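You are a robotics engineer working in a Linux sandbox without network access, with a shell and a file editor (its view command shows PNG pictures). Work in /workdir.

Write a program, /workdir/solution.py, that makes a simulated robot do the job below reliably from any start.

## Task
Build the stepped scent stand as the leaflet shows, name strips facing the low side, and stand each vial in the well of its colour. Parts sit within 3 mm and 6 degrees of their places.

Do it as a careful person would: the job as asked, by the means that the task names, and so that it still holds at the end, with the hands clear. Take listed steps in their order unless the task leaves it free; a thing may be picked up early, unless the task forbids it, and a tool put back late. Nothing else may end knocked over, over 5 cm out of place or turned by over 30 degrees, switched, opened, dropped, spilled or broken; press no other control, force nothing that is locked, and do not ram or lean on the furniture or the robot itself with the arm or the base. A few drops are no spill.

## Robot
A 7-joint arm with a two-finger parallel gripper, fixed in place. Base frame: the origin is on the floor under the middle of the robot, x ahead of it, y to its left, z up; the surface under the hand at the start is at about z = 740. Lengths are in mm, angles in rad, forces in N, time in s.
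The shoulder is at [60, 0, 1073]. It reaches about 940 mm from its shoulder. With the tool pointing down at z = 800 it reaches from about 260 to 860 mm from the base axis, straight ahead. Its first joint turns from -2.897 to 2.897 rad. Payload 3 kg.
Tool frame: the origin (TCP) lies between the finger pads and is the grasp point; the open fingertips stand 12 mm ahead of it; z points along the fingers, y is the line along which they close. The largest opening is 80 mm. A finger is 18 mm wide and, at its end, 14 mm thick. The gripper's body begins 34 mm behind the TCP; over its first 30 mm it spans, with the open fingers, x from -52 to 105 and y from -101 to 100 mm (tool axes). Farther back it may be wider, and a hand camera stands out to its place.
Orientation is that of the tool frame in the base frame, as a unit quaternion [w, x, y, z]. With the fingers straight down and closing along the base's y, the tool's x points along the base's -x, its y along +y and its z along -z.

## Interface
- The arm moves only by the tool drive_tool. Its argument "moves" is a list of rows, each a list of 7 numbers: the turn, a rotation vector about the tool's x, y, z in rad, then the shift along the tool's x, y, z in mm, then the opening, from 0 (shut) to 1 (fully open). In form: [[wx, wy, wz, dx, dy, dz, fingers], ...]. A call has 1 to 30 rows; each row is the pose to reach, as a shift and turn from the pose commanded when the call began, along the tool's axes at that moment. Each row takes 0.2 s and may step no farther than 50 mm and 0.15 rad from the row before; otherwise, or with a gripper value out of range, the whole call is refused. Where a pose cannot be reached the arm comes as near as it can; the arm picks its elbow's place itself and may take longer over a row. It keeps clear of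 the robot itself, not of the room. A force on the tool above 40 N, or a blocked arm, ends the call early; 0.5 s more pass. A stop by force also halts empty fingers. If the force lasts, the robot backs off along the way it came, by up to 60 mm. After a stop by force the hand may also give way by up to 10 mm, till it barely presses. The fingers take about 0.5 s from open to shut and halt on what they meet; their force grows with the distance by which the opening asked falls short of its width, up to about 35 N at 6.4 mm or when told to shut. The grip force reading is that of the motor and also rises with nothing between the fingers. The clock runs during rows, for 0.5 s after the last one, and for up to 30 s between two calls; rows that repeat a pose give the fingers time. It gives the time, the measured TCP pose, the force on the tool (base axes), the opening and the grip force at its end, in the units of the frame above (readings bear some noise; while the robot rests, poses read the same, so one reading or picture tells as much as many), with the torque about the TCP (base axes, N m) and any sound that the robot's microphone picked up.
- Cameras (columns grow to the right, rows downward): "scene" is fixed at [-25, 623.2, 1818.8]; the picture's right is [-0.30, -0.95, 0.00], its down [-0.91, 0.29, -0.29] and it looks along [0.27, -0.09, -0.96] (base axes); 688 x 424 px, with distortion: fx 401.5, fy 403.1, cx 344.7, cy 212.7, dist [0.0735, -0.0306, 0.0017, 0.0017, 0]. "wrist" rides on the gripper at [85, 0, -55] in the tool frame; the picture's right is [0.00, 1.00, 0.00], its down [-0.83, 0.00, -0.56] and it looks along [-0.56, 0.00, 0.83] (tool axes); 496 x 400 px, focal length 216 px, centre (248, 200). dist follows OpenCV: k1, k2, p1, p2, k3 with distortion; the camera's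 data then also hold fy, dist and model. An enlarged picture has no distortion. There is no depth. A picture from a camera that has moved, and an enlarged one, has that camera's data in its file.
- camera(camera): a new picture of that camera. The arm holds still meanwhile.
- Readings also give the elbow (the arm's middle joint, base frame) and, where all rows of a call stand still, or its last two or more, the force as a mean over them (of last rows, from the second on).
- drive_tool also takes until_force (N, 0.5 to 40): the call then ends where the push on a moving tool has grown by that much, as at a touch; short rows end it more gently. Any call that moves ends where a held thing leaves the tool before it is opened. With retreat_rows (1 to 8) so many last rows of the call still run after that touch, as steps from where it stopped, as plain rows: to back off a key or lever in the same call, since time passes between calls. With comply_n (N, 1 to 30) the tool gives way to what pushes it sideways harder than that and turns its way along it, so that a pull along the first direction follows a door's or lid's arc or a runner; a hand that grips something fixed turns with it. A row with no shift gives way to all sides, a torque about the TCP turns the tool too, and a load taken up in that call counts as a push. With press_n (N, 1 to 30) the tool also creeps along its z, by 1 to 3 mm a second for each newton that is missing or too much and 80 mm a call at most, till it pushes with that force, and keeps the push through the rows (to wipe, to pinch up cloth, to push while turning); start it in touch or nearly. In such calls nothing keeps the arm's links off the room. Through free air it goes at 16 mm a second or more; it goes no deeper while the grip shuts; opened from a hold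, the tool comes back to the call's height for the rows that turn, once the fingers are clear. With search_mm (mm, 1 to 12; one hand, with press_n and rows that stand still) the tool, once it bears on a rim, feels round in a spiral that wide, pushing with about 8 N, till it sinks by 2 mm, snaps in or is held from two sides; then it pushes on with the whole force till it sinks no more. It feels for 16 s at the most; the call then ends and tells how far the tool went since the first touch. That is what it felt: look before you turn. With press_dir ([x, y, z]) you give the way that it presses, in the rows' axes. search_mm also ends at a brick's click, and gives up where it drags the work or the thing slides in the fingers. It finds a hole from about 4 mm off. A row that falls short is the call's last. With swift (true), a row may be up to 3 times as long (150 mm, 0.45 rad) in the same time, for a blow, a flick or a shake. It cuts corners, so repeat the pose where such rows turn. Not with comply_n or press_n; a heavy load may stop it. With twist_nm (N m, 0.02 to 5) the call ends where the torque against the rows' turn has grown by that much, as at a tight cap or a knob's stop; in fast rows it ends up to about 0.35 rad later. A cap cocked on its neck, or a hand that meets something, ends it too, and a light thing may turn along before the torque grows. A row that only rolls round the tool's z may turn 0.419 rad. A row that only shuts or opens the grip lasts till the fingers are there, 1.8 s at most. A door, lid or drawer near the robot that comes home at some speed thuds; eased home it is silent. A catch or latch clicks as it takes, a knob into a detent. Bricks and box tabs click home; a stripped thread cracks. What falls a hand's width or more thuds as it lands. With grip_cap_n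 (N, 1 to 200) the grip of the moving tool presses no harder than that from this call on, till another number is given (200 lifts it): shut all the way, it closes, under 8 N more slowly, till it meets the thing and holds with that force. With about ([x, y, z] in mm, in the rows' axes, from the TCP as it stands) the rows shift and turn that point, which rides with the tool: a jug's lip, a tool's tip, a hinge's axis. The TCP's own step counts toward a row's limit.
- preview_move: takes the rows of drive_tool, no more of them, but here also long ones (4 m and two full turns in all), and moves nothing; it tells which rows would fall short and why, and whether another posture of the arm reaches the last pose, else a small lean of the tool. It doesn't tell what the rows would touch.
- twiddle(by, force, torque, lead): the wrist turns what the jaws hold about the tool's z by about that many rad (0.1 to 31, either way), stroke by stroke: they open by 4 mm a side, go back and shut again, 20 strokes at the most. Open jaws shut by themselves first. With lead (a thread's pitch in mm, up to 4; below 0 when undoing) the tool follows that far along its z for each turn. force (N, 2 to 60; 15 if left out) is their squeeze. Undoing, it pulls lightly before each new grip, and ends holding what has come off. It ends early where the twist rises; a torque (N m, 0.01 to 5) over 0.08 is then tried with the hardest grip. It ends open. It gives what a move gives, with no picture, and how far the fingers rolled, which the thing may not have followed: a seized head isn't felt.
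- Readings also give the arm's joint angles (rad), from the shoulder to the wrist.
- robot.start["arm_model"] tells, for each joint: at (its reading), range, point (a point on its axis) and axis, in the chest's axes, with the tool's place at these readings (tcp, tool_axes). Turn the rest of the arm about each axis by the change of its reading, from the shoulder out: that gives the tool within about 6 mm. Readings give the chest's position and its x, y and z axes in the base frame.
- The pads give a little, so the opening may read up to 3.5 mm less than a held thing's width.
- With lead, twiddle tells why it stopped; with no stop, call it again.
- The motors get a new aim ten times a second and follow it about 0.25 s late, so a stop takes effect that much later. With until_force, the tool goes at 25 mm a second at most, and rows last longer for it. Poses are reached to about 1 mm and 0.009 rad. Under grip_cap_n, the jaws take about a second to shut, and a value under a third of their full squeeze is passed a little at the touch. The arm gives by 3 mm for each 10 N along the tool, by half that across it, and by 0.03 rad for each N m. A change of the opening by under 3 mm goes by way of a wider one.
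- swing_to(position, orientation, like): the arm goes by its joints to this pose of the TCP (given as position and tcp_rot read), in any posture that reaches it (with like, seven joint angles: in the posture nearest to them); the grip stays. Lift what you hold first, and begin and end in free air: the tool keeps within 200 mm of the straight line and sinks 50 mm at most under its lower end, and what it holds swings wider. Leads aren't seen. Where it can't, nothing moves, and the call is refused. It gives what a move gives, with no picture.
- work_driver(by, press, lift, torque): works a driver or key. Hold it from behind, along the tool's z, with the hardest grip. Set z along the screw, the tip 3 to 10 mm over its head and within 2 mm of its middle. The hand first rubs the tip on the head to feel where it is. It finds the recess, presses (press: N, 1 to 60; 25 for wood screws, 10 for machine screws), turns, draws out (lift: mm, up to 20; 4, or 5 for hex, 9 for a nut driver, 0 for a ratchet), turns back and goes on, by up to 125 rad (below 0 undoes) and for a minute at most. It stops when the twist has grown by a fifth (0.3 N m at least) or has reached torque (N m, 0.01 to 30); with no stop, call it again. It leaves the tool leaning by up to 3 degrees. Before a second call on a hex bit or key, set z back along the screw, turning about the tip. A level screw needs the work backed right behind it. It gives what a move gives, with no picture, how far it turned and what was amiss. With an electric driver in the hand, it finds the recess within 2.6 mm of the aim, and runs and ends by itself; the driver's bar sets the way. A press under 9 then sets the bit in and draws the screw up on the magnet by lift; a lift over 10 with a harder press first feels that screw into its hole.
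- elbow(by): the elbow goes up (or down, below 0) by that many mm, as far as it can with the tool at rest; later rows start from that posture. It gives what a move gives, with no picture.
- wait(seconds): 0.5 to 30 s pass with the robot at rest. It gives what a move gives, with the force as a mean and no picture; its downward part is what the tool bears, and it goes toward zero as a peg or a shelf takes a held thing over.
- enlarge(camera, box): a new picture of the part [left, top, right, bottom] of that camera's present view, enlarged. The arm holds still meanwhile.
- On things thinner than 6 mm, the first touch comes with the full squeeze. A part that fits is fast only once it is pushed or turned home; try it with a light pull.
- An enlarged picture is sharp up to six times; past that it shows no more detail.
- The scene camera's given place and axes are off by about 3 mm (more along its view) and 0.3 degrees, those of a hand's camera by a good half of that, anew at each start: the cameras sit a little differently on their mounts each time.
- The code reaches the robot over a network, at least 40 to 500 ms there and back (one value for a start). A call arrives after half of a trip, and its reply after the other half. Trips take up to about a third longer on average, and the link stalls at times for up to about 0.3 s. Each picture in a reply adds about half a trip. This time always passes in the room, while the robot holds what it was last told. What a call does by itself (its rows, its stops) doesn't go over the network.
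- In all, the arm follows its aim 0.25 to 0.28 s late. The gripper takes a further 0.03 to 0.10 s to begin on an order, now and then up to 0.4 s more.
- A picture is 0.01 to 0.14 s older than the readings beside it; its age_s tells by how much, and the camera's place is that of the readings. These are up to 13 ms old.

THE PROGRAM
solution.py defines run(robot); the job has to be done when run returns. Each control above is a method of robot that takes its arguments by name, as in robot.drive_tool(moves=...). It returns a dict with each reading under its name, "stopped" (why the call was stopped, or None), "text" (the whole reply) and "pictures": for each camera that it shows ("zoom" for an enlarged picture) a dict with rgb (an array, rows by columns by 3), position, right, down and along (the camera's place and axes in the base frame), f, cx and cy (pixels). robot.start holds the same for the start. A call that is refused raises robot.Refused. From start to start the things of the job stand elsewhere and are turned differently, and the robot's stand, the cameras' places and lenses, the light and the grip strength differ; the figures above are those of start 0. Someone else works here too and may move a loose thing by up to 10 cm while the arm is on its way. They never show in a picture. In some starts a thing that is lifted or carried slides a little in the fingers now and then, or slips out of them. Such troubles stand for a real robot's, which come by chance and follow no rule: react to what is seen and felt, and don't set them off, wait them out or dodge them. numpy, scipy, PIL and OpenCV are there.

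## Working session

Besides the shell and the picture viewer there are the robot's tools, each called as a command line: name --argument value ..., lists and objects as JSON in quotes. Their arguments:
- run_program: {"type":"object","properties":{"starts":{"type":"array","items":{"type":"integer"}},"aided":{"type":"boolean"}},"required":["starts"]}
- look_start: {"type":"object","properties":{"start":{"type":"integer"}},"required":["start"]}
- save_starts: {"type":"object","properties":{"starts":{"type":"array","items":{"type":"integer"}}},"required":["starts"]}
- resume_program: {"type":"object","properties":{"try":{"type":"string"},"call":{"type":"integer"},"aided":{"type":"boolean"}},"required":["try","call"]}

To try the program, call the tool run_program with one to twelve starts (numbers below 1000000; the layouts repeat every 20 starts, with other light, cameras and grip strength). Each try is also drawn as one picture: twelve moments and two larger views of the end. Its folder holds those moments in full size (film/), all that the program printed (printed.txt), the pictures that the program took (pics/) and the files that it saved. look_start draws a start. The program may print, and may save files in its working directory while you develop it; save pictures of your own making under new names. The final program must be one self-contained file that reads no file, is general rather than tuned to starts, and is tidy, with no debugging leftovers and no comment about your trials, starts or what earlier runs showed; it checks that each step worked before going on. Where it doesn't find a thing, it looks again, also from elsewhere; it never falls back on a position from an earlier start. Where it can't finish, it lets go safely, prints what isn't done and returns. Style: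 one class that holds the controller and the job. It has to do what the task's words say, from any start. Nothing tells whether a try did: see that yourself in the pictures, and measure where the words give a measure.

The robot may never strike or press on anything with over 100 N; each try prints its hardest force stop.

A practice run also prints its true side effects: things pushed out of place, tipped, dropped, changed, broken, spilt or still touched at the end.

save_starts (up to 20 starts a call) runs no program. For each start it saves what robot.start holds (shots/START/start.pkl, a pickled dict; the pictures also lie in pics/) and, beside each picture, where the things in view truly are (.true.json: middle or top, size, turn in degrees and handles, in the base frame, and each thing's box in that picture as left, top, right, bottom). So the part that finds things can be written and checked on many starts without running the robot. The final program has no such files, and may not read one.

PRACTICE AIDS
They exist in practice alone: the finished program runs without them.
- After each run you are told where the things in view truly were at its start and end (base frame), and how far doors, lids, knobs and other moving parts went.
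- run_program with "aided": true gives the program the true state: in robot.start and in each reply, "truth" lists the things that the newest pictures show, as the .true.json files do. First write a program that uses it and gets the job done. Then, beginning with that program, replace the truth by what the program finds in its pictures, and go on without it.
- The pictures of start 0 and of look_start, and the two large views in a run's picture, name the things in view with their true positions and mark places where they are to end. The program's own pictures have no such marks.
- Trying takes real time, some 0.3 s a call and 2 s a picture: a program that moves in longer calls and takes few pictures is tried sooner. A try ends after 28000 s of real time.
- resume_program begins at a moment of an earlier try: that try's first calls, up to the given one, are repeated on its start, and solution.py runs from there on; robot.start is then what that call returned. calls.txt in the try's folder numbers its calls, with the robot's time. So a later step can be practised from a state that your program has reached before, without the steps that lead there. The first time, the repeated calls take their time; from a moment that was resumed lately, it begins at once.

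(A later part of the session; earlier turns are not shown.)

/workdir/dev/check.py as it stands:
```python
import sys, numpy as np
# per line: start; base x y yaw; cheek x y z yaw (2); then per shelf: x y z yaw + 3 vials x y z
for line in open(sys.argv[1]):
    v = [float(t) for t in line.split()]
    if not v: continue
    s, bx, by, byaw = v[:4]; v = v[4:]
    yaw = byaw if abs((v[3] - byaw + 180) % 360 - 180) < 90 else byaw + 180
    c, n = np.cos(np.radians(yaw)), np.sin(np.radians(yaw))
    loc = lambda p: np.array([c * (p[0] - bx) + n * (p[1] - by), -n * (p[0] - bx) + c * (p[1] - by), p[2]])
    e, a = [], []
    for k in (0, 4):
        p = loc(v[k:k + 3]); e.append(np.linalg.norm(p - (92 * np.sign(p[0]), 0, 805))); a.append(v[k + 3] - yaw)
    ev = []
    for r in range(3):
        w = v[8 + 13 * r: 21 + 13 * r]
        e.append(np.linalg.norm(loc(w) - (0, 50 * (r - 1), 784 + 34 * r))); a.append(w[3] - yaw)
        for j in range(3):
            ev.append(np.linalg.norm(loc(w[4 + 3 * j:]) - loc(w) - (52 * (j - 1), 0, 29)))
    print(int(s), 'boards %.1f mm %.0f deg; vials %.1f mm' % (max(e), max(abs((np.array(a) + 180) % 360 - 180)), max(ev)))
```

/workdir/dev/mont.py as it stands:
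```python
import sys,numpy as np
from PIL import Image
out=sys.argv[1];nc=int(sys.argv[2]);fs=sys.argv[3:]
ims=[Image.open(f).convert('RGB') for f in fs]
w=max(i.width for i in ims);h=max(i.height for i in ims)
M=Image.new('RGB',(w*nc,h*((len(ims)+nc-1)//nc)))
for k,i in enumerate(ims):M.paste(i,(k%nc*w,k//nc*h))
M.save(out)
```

run_program --starts '[350,351,352,353,354,355,356,357,358,359]'

```text
start 350: the program ran to its end; ended at 680 s after 385 calls; force stops 0; side effects: none; picture: runs/047_start350/film.png
truly, at the start (base frame, mm): slotted base middle [324.0, 427.0, 751.0], turned 120.0 degrees; stepped cheek middle [590.0, 416.0, 799.0], turned -43.0 degrees; stepped cheek middle [637.0, 372.0, 799.0], turned -43.0 degrees; base note shelf middle [212.0, 690.0, 748.0], turned 48.0 degrees; brown scent vial middle [588.0, 163.0, 772.0], turned 34.0 degrees; red scent vial middle [542.0, 617.0, 772.0], turned 144.0 degrees; black scent vial middle [423.0, 267.0, 772.0], turned 172.0 degrees; heart note shelf middle [205.0, 830.0, 748.0], turned -138.0 degrees; pink scent vial middle [462.0, 609.0, 772.0], turned -43.0 degrees; purple scent vial middle [521.0, 442.0, 772.0], turned -36.0 degrees; blue scent vial middle [553.0, 203.0, 772.0], turned 107.0 degrees; top note shelf middle [251.0, 619.0, 748.0], turned 48.0 degrees; yellow scent vial middle [711.0, 352.0, 772.0], turned -95.0 degrees; orange scent vial middle [425.0, 201.0, 772.0], turned 156.0 degrees; green scent vial middle [507.0, 332.0, 772.0], turned 115.0 degrees; cheek rack middle [613.0, 394.0, 749.0], turned -43.0 degrees
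truly, at the end (base frame, mm): slotted base middle [324.0, 427.0, 751.0], turned 120.0 degrees; stepped cheek middle [371.0, 348.0, 805.0], turned 121.0 degrees; stepped cheek middle [277.0, 507.0, 805.0], turned 121.0 degrees; base note shelf middle [367.0, 453.0, 784.0], turned 121.0 degrees; brown scent vial middle [393.0, 408.0, 813.0], turned 65.0 degrees; red scent vial middle [366.0, 453.0, 813.0], turned -50.0 degrees; black scent vial middle [340.0, 497.0, 813.0], turned -142.0 degrees; heart note shelf middle [324.0, 428.0, 818.0], turned 121.0 degrees; pink scent vial middle [351.0, 383.0, 847.0], turned -72.0 degrees; purple scent vial middle [324.0, 428.0, 847.0], turned -50.0 degrees; blue scent vial middle [298.0, 473.0, 847.0], turned 123.0 degrees; top note shelf middle [281.0, 403.0, 852.0], turned 121.0 degrees; yellow scent vial middle [308.0, 358.0, 881.0], turned -65.0 degrees; orange scent vial middle [282.0, 403.0, 881.0], turned -174.0 degrees; green scent vial middle [255.0, 448.0, 881.0], turned 145.0 degrees
The stand is built and filled.

start 351: the program ran to its end; ended at 928 s after 495 calls; force stops 0; side effects: none; picture: runs/047_start351/film.png
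truly, at the start (base frame, mm): slotted base middle [593.0, 394.0, 751.0], turned -67.0 degrees; stepped cheek middle [722.0, 241.0, 799.0], turned -54.0 degrees; stepped cheek middle [760.0, 189.0, 799.0], turned -54.0 degrees; base note shelf middle [391.0, 577.0, 748.0], turned 45.0 degrees; brown scent vial middle [455.0, 235.0, 772.0], turned 168.0 degrees; red scent vial middle [411.0, 287.0, 772.0], turned 114.0 degrees; black scent vial middle [720.0, 48.0, 772.0], turned -42.0 degrees; heart note shelf middle [288.0, 619.0, 748.0], turned -118.0 degrees; pink scent vial middle [845.0, 176.0, 772.0], turned -80.0 degrees; purple scent vial middle [608.0, 62.0, 772.0], turned -92.0 degrees; blue scent vial middle [513.0, 146.0, 772.0], turned 112.0 degrees; top note shelf middle [366.0, 440.0, 748.0], turned 40.0 degrees; yellow scent vial middle [441.0, 169.0, 772.0], turned -114.0 degrees; orange scent vial middle [555.0, 178.0, 772.0], turned -177.0 degrees; green scent vial middle [664.0, -26.0, 772.0], turned 128.0 degrees
truly, at the end (base frame, mm): slotted base middle [593.0, 394.0, 751.0], turned -67.0 degrees; stepped cheek middle [629.0, 309.0, 805.0], turned -67.0 degrees; stepped cheek middle [557.0, 478.0, 805.0], turned -67.0 degrees; base note shelf middle [547.0, 374.0, 784.0], turned -67.0 degrees; brown scent vial middle [527.0, 422.0, 813.0], turned -5.0 degrees; red scent vial middle [547.0, 375.0, 813.0], turned -58.0 degrees; black scent vial middle [568.0, 327.0, 813.0], turned -19.0 degrees; heart note shelf middle [592.0, 394.0, 818.0], turned -67.0 degrees; pink scent vial middle [571.0, 441.0, 847.0], turned -70.0 degrees; purple scent vial middle [593.0, 393.0, 847.0], turned 126.0 degrees; blue scent vial middle [612.0, 346.0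, 847.0], turned -60.0 degrees; top note shelf middle [639.0, 413.0, 852.0], turned -67.0 degrees; yellow scent vial middle [619.0, 462.0, 881.0], turned -105.0 degrees; orange scent vial middle [639.0, 414.0, 881.0], turned -154.0 degrees; green scent vial middle [659.0, 366.0, 881.0], turned 166.0 degrees; cheek rack middle [741.0, 215.0, 749.0], turned -54.0 degrees
At the purple vial: the purple vial slipped out.
At the pink vial: the pink vial slipped out.
The stand is built and filled.

start 352: the program ran to its end; ended at 930 s after 453 calls; force stops 0; side effects: none; picture: runs/047_start352/film.png
truly, at the start (base frame, mm): slotted base middle [402.0, 570.0, 751.0], turned 87.0 degrees; stepped cheek middle [582.0, 662.0, 799.0], turned 1.0 degrees; stepped cheek middle [646.0, 663.0, 799.0], turned 1.0 degrees; base note shelf middle [174.0, 544.0, 748.0], turned -97.0 degrees; brown scent vial middle [648.0, 421.0, 772.0], turned 85.0 degrees; red scent vial middle [654.0, 474.0, 772.0], turned -20.0 degrees; black scent vial middle [527.0, 464.0, 772.0], turned 96.0 degrees; heart note shelf middle [-4.0, 505.0, 748.0], turned 76.0 degrees; pink scent vial middle [520.0, 768.0, 772.0], turned 159.0 degrees; purple scent vial middle [385.0, 725.0, 772.0], turned 169.0 degrees; blue scent vial middle [640.0, 523.0, 772.0], turned -121.0 degrees; top note shelf middle [260.0, 565.0, 748.0], turned -94.0 degrees; yellow scent vial middle [427.0, 402.0, 772.0], turned -70.0 degrees; orange scent vial middle [764.0, 441.0, 772.0], turned -11.0 degrees; green scent vial middle [331.0, 420.0, 772.0], turned 17.0 degrees
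truly, at the end (base frame, mm): slotted base middle [403.0, 570.0, 751.0], turned 87.0 degrees; stepped cheek middle [397.0, 478.0, 805.0], turned -93.0 degrees; stepped cheek middle [407.0, 662.0, 805.0], turned -93.0 degrees; base note shelf middle [353.0, 572.0, 784.0], turned -93.0 degrees; brown scent vial middle [356.0, 624.0, 813.0], turned 52.0 degrees; red scent vial middle [354.0, 572.0, 813.0], turned -68.0 degrees; black scent vial middle [351.0, 521.0, 813.0], turned -27.0 degrees; heart note shelf middle [402.0, 570.0, 818.0], turned -93.0 degrees; pink scent vial middle [404.0, 622.0, 847.0], turned 141.0 degrees; purple scent vial middle [401.0, 570.0, 847.0], turned -104.0 degrees; blue scent vial middle [398.0, 518.0, 847.0], turned -5.0 degrees; top note shelf middle [452.0, 568.0, 852.0], turned -93.0 degrees; yellow scent vial middle [455.0, 620.0, 881.0], turned -103.0 degrees; orange scent vial middle [452.0, 568.0, 881.0], turned 16.0 degrees; green scent vial middle [450.0, 516.0, 881.0], turned 14.0 degrees; leaflet middle [329.0, 920.0, 873.0], turned -2.0 degrees
At the first cheek: the first cheek does not go in.
The stand is built and filled.

start 353: the program ran to its end; ended at 654 s after 407 calls; force stops 0; side effects: none; picture: runs/047_start353/film.png
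truly, at the start (base frame, mm): slotted base middle [655.0, 245.0, 751.0], turned -97.0 degrees; stepped cheek middle [734.0, 34.0, 799.0], turned -83.0 degrees; stepped cheek middle [742.0, -30.0, 799.0], turned -83.0 degrees; base note shelf middle [650.0, 510.0, 748.0], turned 9.0 degrees; brown scent vial middle [635.0, -95.0, 772.0], turned -118.0 degrees; red scent vial middle [614.0, 32.0, 772.0], turned -166.0 degrees; black scent vial middle [480.0, 258.0, 772.0], turned 164.0 degrees; heart note shelf middle [621.0, 603.0, 748.0], turned -2.0 degrees; pink scent vial middle [517.0, 315.0, 772.0], turned 83.0 degrees; purple scent vial middle [482.0, 117.0, 772.0], turned 155.0 degrees; blue scent vial middle [549.0, 1.0, 772.0], turned 6.0 degrees; top note shelf middle [604.0, 415.0, 748.0], turned 0.0 degrees; yellow scent vial middle [830.0, 120.0, 772.0], turned 0.0 degrees; orange scent vial middle [571.0, -84.0, 772.0], turned 46.0 degrees; green scent vial middle [495.0, 24.0, 772.0], turned 65.0 degrees
truly, at the end (base frame, mm): slotted base middle [655.0, 245.0, 751.0], turned -97.0 degrees; stepped cheek middle [644.0, 154.0, 805.0], turned -97.0 degrees; stepped cheek middle [666.0, 336.0, 805.0], turned -97.0 degrees; base note shelf middle [606.0, 251.0, 784.0], turned -97.0 degrees; brown scent vial middle [613.0, 302.0, 813.0], turned 90.0 degrees; red scent vial middle [606.0, 251.0, 813.0], turned 52.0 degrees; black scent vial middle [600.0, 199.0, 813.0], turned -39.0 degrees; heart note shelf middle [655.0, 245.0, 818.0], turned -97.0 degrees; pink scent vial middle [661.0, 297.0, 847.0], turned -133.0 degrees; purple scent vial middle [655.0, 245.0, 847.0], turned -46.0 degrees; blue scent vial middle [649.0, 193.0, 847.0],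 turned 179.0 degrees; top note shelf middle [705.0, 239.0, 852.0], turned -97.0 degrees; yellow scent vial middle [712.0, 291.0, 881.0], turned 9.0 degrees; orange scent vial middle [705.0, 239.0, 881.0], turned 84.0 degrees; green scent vial middle [699.0, 188.0, 881.0], turned 88.0 degrees; leaflet middle [951.0, 369.0, 873.0], turned -92.0 degrees
The stand is built and filled.

start 354: the program ran to its end; ended at 595 s after 385 calls; force stops 0; side effects: none; picture: runs/047_start354/film.png
truly, at the start (base frame, mm): slotted base middle [379.0, 532.0, 751.0], turned -52.0 degrees; stepped cheek middle [556.0, 365.0, 799.0], turned -45.0 degrees; stepped cheek middle [601.0, 319.0, 799.0], turned -45.0 degrees; base note shelf middle [320.0, 748.0, 748.0], turned 38.0 degrees; brown scent vial middle [495.0, 380.0, 772.0], turned 34.0 degrees; red scent vial middle [474.0, 262.0, 772.0], turned -10.0 degrees; black scent vial middle [652.0, 265.0, 772.0], turned -53.0 degrees; heart note shelf middle [61.0, 735.0, 748.0], turned -131.0 degrees; pink scent vial middle [344.0, 302.0, 772.0], turned 118.0 degrees; purple scent vial middle [516.0, 178.0, 772.0], turned 3.0 degrees; blue scent vial middle [578.0, 167.0, 772.0], turned -172.0 degrees; top note shelf middle [223.0, 434.0, 748.0], turned 137.0 degrees; yellow scent vial middle [539.0, 454.0, 772.0], turned -125.0 degrees; orange scent vial middle [607.0, 209.0, 772.0], turned -112.0 degrees; green scent vial middle [407.0, 330.0, 772.0], turned -91.0 degrees; cheek rack middle [579.0, 342.0, 749.0], turned -45.0 degrees
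truly, at the end (base frame, mm): slotted base middle [379.0, 532.0, 751.0], turned -52.0 degrees; stepped cheek middle [436.0, 460.0, 805.0], turned 128.0 degrees; stepped cheek middle [322.0, 604.0, 805.0], turned 128.0 degrees; base note shelf middle [418.0, 563.0, 784.0], turned 128.0 degrees; brown scent vial middle [450.0, 521.0, 813.0], turned 72.0 degrees; red scent vial middle [417.0, 562.0, 813.0], turned 13.0 degrees; black scent vial middle [386.0, 604.0, 813.0], turned 135.0 degrees; heart note shelf middle [380.0, 532.0, 818.0], turned 128.0 degrees; pink scent vial middle [412.0, 491.0, 847.0], turned 112.0 degrees; purple scent vial middle [380.0, 533.0, 847.0], turned 26.0 degrees; blue scent vial middle [348.0, 573.0, 847.0], turned -148.0 degrees; top note shelf middle [340.0, 502.0, 852.0], turned 128.0 degrees; yellow scent vial middle [373.0, 461.0, 881.0], turned -117.0 degrees; orange scent vial middle [340.0, 502.0, 881.0], turned -58.0 degrees; green scent vial middle [308.0, 543.0, 881.0], turned -83.0 degrees; leaflet middle [631.0, 680.0, 873.0], turned -40.0 degrees
The stand is built and filled.

start 355: the program ran to its end; ended at 700 s after 413 calls; force stops 0; side effects: none; picture: runs/047_start355/film.png
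truly, at the start (base frame, mm): slotted base middle [543.0, 382.0, 751.0], turned -52.0 degrees; stepped cheek middle [782.0, 265.0, 799.0], turned -49.0 degrees; stepped cheek middle [824.0, 217.0, 799.0], turned -49.0 degrees; base note shelf middle [398.0, 596.0, 748.0], turned 46.0 degrees; brown scent vial middle [755.0, 397.0, 772.0], turned -171.0 degrees; red scent vial middle [447.0, 264.0, 772.0], turned 179.0 degrees; black scent vial middle [755.0, 100.0, 772.0], turned -56.0 degrees; heart note shelf middle [289.0, 620.0, 748.0], turned 48.0 degrees; pink scent vial middle [625.0, 85.0, 772.0], turned 142.0 degrees; purple scent vial middle [801.0, 112.0, 772.0], turned -127.0 degrees; blue scent vial middle [587.0, 109.0, 772.0], turned 109.0 degrees; top note shelf middle [392.0, 486.0, 748.0], turned 47.0 degrees; yellow scent vial middle [716.0, 309.0, 772.0], turned 110.0 degrees; orange scent vial middle [556.0, 155.0, 772.0], turned 138.0 degrees; green scent vial middle [497.0, 201.0, 772.0], turned -103.0 degrees
truly, at the end (base frame, mm): slotted base middle [543.0, 382.0, 751.0], turned -52.0 degrees; stepped cheek middle [488.0, 455.0, 805.0], turned -52.0 degrees; stepped cheek middle [600.0, 309.0, 805.0], turned -52.0 degrees; base note shelf middle [505.0, 351.0, 784.0], turned -52.0 degrees; brown scent vial middle [474.0, 393.0, 813.0], turned 163.0 degrees; red scent vial middle [505.0, 352.0, 813.0], turned 37.0 degrees; black scent vial middle [537.0, 310.0, 813.0], turned -20.0 degrees; heart note shelf middle [544.0, 382.0, 818.0], turned -53.0 degrees; pink scent vial middle [512.0, 423.0, 847.0], turned -16.0 degrees; purple scent vial middle [544.0, 381.0, 847.0], turned 75.0 degrees; blue scent vial middle [575.0, 340.0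, 847.0], turned -48.0 degrees; top note shelf middle [584.0, 413.0, 852.0], turned -52.0 degrees; yellow scent vial middle [553.0, 454.0, 881.0], turned -48.0 degrees; orange scent vial middle [584.0, 413.0, 881.0], turned 145.0 degrees; green scent vial middle [615.0, 372.0, 881.0], turned -95.0 degrees; leaflet middle [767.0, 614.0, 873.0], turned -53.0 degrees
At the base note shelf: the base note shelf slipped out.
The stand is built and filled.

start 356: the program ran to its end; ended at 704 s after 408 calls; force stops 0; side effects: none; picture: runs/047_start356/film.png
truly, at the start (base frame, mm): slotted base middle [582.0, 394.0, 751.0], turned -47.0 degrees; stepped cheek middle [764.0, 341.0, 799.0], turned -41.0 degrees; stepped cheek middle [812.0, 299.0, 799.0], turned -41.0 degrees; base note shelf middle [345.0, 572.0, 748.0], turned 23.0 degrees; brown scent vial middle [851.0, 219.0, 772.0], turned -57.0 degrees; red scent vial middle [615.0, 137.0, 772.0], turned -6.0 degrees; black scent vial middle [664.0, 216.0, 772.0], turned -143.0 degrees; heart note shelf middle [250.0, 695.0, 748.0], turned 54.0 degrees; pink scent vial middle [717.0, 191.0, 772.0], turned -99.0 degrees; purple scent vial middle [685.0, 484.0, 772.0], turned -59.0 degrees; blue scent vial middle [443.0, 220.0, 772.0], turned -164.0 degrees; top note shelf middle [461.0, 526.0, 748.0], turned 49.0 degrees; yellow scent vial middle [673.0, 107.0, 772.0], turned 143.0 degrees; orange scent vial middle [741.0, 65.0, 772.0], turned 165.0 degrees; green scent vial middle [890.0, 242.0, 772.0], turned -129.0 degrees
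truly, at the end (base frame, mm): slotted base middle [582.0, 394.0, 751.0], turned -47.0 degrees; stepped cheek middle [519.0, 461.0, 805.0], turned 133.0 degrees; stepped cheek middle [645.0, 328.0, 805.0], turned 134.0 degrees; base note shelf middle [618.0, 429.0, 784.0], turned 133.0 degrees; brown scent vial middle [653.0, 391.0, 813.0], turned 121.0 degrees; red scent vial middle [617.0, 429.0, 813.0], turned 34.0 degrees; black scent vial middle [582.0, 466.0, 813.0], turned -84.0 degrees; heart note shelf middle [582.0, 395.0, 818.0], turned 133.0 degrees; pink scent vial middle [619.0, 358.0, 847.0], turned -70.0 degrees; purple scent vial middle [582.0, 395.0, 847.0], turned -15.0 degrees; blue scent vial middle [547.0, 433.0, 847.0], turned -150.0 degrees; top note shelf middle [546.0, 361.0, 852.0], turned 133.0 degrees; yellow scent vial middle [582.0, 323.0, 881.0], turned 156.0 degrees; orange scent vial middle [547.0, 360.0, 881.0], turned -151.0 degrees; green scent vial middle [510.0, 399.0, 881.0], turned 65.0 degrees; cheek rack middle [788.0, 320.0, 749.0], turned -41.0 degrees
The stand is built and filled.

start 357: the program ran to its end; ended at 665 s after 399 calls; force stops 0; side effects: none; picture: runs/047_start357/film.png
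truly, at the start (base frame, mm): slotted base middle [549.0, 210.0, 751.0], turned 49.0 degrees; stepped cheek middle [791.0, 232.0, 799.0], turned -51.0 degrees; stepped cheek middle [831.0, 183.0, 799.0], turned -51.0 degrees; base note shelf middle [266.0, 539.0, 748.0], turned -132.0 degrees; brown scent vial middle [746.0, 30.0, 772.0], turned -157.0 degrees; red scent vial middle [810.0, 59.0, 772.0], turned 116.0 degrees; black scent vial middle [925.0, 150.0, 772.0], turned -34.0 degrees; heart note shelf middle [384.0, 402.0, 748.0], turned -17.0 degrees; pink scent vial middle [670.0, 117.0, 772.0], turned 177.0 degrees; purple scent vial middle [588.0, 416.0, 772.0], turned 82.0 degrees; blue scent vial middle [668.0, 27.0, 772.0], turned -101.0 degrees; top note shelf middle [687.0, 428.0, 748.0], turned 137.0 degrees; yellow scent vial middle [655.0, 335.0, 772.0], turned 175.0 degrees; orange scent vial middle [818.0, -5.0, 772.0], turned -84.0 degrees; green scent vial middle [898.0, 105.0, 772.0], turned -78.0 degrees; votive middle [168.0, 607.0, 754.0], turned -45.0 degrees
truly, at the end (base frame, mm): slotted base middle [549.0, 210.0, 751.0], turned 49.0 degrees; stepped cheek middle [488.0, 141.0, 805.0], turned 49.0 degrees; stepped cheek middle [610.0, 280.0, 805.0], turned 49.0 degrees; base note shelf middle [586.0, 178.0, 784.0], turned 49.0 degrees; brown scent vial middle [552.0, 139.0, 813.0], turned -18.0 degrees; red scent vial middle [586.0, 179.0, 813.0], turned -105.0 degrees; black scent vial middle [621.0, 218.0, 813.0], turned 119.0 degrees; heart note shelf middle [549.0, 210.0, 818.0], turned 49.0 degrees; pink scent vial middle [516.0, 172.0, 847.0], turned 120.0 degrees; purple scent vial middle [550.0, 211.0, 847.0],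 turned -5.0 degrees; blue scent vial middle [584.0, 249.0, 847.0], turned -142.0 degrees; top note shelf middle [512.0, 243.0, 852.0], turned 49.0 degrees; yellow scent vial middle [478.0, 205.0, 881.0], turned 134.0 degrees; orange scent vial middle [512.0, 244.0, 881.0], turned -49.0 degrees; green scent vial middle [547.0, 283.0, 881.0], turned 136.0 degrees
The stand is built and filled.

start 358: the program ran to its end; ended at 688 s after 410 calls; force stops 0; side effects: none; picture: runs/047_start358/film.png
truly, at the start (base frame, mm): slotted base middle [685.0, 448.0, 751.0], turned -40.0 degrees; stepped cheek middle [827.0, 350.0, 799.0], turned -47.0 degrees; stepped cheek middle [871.0, 303.0, 799.0], turned -47.0 degrees; base note shelf middle [332.0, 670.0, 748.0], turned 64.0 degrees; brown scent vial middle [673.0, 119.0, 772.0], turned -127.0 degrees; red scent vial middle [741.0, 254.0, 772.0], turned -137.0 degrees; black scent vial middle [625.0, 294.0, 772.0], turned 79.0 degrees; heart note shelf middle [535.0, 636.0, 748.0], turned 77.0 degrees; pink scent vial middle [754.0, 190.0, 772.0], turned -135.0 degrees; purple scent vial middle [548.0, 351.0, 772.0], turned 33.0 degrees; blue scent vial middle [675.0, 193.0, 772.0], turned 2.0 degrees; top note shelf middle [455.0, 330.0, 748.0], turned -57.0 degrees; yellow scent vial middle [808.0, 115.0, 772.0], turned -29.0 degrees; orange scent vial middle [572.0, 173.0, 772.0], turned -58.0 degrees; green scent vial middle [734.0, 32.0, 772.0], turned 106.0 degrees; votive middle [204.0, 713.0, 754.0], turned -45.0 degrees
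truly, at the end (base frame, mm): slotted base middle [684.0, 447.0, 751.0], turned -40.0 degrees; stepped cheek middle [614.0, 507.0, 805.0], turned -40.0 degrees; stepped cheek middle [754.0, 388.0, 805.0], turned -41.0 degrees; base note shelf middle [652.0, 410.0, 784.0], turned -41.0 degrees; brown scent vial middle [612.0, 445.0, 813.0], turned -108.0 degrees; red scent vial middle [652.0, 410.0, 813.0], turned -102.0 degrees; black scent vial middle [691.0, 377.0, 813.0], turned 114.0 degrees; heart note shelf middle [684.0, 447.0, 818.0], turned -41.0 degrees; pink scent vial middle [644.0, 481.0, 847.0], turned 64.0 degrees; purple scent vial middle [683.0, 447.0, 847.0], turned -143.0 degrees; blue scent vial middle [724.0, 414.0, 847.0], turned 37.0 degrees; top note shelf middle [717.0, 486.0, 852.0], turned -41.0 degrees; yellow scent vial middle [678.0, 520.0, 881.0], turned -10.0 degrees; orange scent vial middle [717.0, 486.0, 881.0], turned -68.0 degrees; green scent vial middle [757.0, 452.0, 881.0], turned 140.0 degrees; cheek rack middle [848.0, 326.0, 749.0], turned -47.0 degrees
At the base note shelf: the base note shelf slipped out.
The stand is built and filled.

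start 359: the program ran to its end; ended at 724 s after 426 calls; force stops 0; side effects: none; picture: runs/047_start359/film.png
truly, at the start (base frame, mm): slotted base middle [693.0, 345.0, 751.0], turned -134.0 degrees; stepped cheek middle [787.0, 215.0, 799.0], turned -56.0 degrees; stepped cheek middle [823.0, 162.0, 799.0], turned -56.0 degrees; base note shelf middle [488.0, 484.0, 748.0], turned 57.0 degrees; brown scent vial middle [872.0, 326.0, 772.0], turned -26.0 degrees; red scent vial middle [882.0, 108.0, 772.0], turned 177.0 degrees; black scent vial middle [703.0, 84.0, 772.0], turned 164.0 degrees; heart note shelf middle [479.0, 664.0, 748.0], turned 52.0 degrees; pink scent vial middle [564.0, 169.0, 772.0], turned -6.0 degrees; purple scent vial middle [786.0, 25.0, 772.0], turned -118.0 degrees; blue scent vial middle [947.0, 79.0, 772.0], turned 52.0 degrees; top note shelf middle [572.0, 430.0, 748.0], turned 38.0 degrees; yellow scent vial middle [726.0, -2.0, 772.0], turned 30.0 degrees; orange scent vial middle [811.0, -45.0, 772.0], turned 79.0 degrees; green scent vial middle [666.0, 134.0, 772.0], turned 109.0 degrees
truly, at the end (base frame, mm): slotted base middle [693.0, 345.0, 751.0], turned -134.0 degrees; stepped cheek middle [756.0, 411.0, 805.0], turned 46.0 degrees; stepped cheek middle [628.0, 279.0, 805.0], turned 46.0 degrees; base note shelf middle [728.0, 311.0, 784.0], turned 46.0 degrees; brown scent vial middle [691.0, 274.0, 813.0], turned 95.0 degrees; red scent vial middle [728.0, 311.0, 813.0], turned -48.0 degrees; black scent vial middle [764.0, 348.0, 813.0], turned -77.0 degrees; heart note shelf middle [693.0, 345.0, 818.0], turned 46.0 degrees; pink scent vial middle [657.0, 308.0, 847.0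], turned -65.0 degrees; purple scent vial middle [693.0, 345.0, 847.0], turned -163.0 degrees; blue scent vial middle [729.0, 382.0, 847.0], turned 173.0 degrees; top note shelf middle [657.0, 380.0, 852.0], turned 46.0 degrees; yellow scent vial middle [621.0, 343.0, 881.0], turned 61.0 degrees; orange scent vial middle [657.0, 381.0, 881.0], turned 110.0 degrees; green scent vial middle [693.0, 418.0, 881.0], turned 125.0 degrees; cheek rack middle [805.0, 188.0, 749.0], turned -56.0 degrees
At the top note shelf: the top note shelf slipped out.
The stand is built and filled.
```

```bash
cd /workdir && cat > dev/r047.txt <<'E'
350 324 427 120 371 348 805 121 277 507 805 121 367 453 784 121 393 408 813 366 453 813 340 497 813 324 428 818 121 351 383 847 324 428 847 298 473 847 281 403 852 121 308 358 881 282 403 881 255 448 881
351 593 394 -67 629 309 805 -67 557 478 805 -67 547 374 784 -67 527 422 813 547 375 813 568 327 813 592 394 818 -67 571 441 847 593 393 847 612 346 847 639 413 852 -67 619 462 881 639 414 881 659 366 881
352 403 570 87 397 478 805 -93 407 662 805 -93 353 572 784 -93 356 624 813 354 572 813 351 521 813 402 570 818 -93 404 622 847 401 570 847 398 518 847 452 568 852 -93 455 620 881 452 568 881 450 516 881
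353 655 245 -97 644 154 805 -97 666 336 805 -97 606 251 784 -97 613 302 813 606 251 813 600 199 813 655 245 818 -97 661 297 847 655 245 847 649 193 847 705 239 852 -97 712 291 881 705 239 881 699 188 881
354 379 532 -52 436 460 805 128 322 604 805 128 418 563 784 128 450 521 813 417 562 813 386 604 813 380 532 818 128 412 491 847 380 533 847 348 573 847 340 502 852 128 373 461 881 340 502 881 308 543 881
355 543 382 -52 488 455 805 -52 600 309 805 -52 505 351 784 -52 474 393 813 505 352 813 537 310 813 544 382 818 -53 512 423 847 544 381 847 575 340 847 584 413 852 -52 553 454 881 584 413 881 615 372 881
356 582 394 -47 519 461 805 133 645 328 805 134 618 429 784 133 653 391 813 617 429 813 582 466 813 582 395 818 133 619 358 847 582 395 847 547 433 847 546 361 852 133 582 323 881 547 360 881 510 399 881
357 549 210 49 488 141 805 49 610 280 805 49 586 178 784 49 552 139 813 586 179 813 621 218 813 549 210 818 49 516 172 847 550 211 847 584 249 847 512 243 852 49 478 205 881 512 244 881 547 283 881
358 684 447 -40 614 507 805 -40 754 388 805 -41 652 410 784 -41 612 445 813 652 410 813 691 377 813 684 447 818 -41 644 481 847 683 447 847 724 414 847 717 486 852 -41 678 520 881 717 486 881 757 452 881
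359 693 345 -134 756 411 805 46 628 279 805 46 728 311 784 46 691 274 813 728 311 813 764 348 813 693 345 818 46 657 308 847 693 345 847 729 382 847 657 380 852 46 621 343 881 657 381 881 693 418 881
E
python3 dev/check.py dev/r047.txt; python3 dev/mont.py view/m1.png 4 $(for d in runs/047_start35?; do ls $d/pics/*wrist.png | tail -2 | head -1; done); cmp solution.py runs/047_start359/solution.py && echo same; grep -n -i -E "open\(|pickle|truth|debug|TODO|start [0-9]|\brun [0-9]" solution.py; sed -n 1,22p solution.py; grep -c "^class " solution.py; python3 -m pyflakes solution.py 2>&1 | head
```

```text
350 boards 1.2 mm 1 deg; vials 1.4 mm
351 boards 1.0 mm 0 deg; vials 1.4 mm
352 boards 1.2 mm 0 deg; vials 1.3 mm
353 boards 0.6 mm 0 deg; vials 0.9 mm
354 boards 1.0 mm 0 deg; vials 1.4 mm
355 boards 1.7 mm 1 deg; vials 1.4 mm
356 boards 1.3 mm 1 deg; vials 1.8 mm
357 boards 1.1 mm 0 deg; vials 1.7 mm
358 boards 1.3 mm 1 deg; vials 1.6 mm
359 boards 1.2 mm 0 deg; vials 1.0 mm
same
"""Builds the stepped scent stand and stands each vial in the well of its colour.

Lengths are in mm and angles in rad. A pose is a 4 x 4 matrix. A part's frame has its
origin under the middle of its foot; in the stand's frame the low side is -y.
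"""
from contextlib import suppress
from functools import lru_cache
from itertools import islice, product
from types import SimpleNamespace as Record

import cv2
import numpy as np
from scipy import fft, ndimage
from scipy.optimize import linear_sum_assignment
from scipy.spatial import ConvexHull
from scipy.spatial.transform import Rotation

DEG = np.pi / 180
X, Y, Z = np.eye(3)


# ---------------------------------------------------------------- poses and solids
1
python3.13: No module named pyflakes
```

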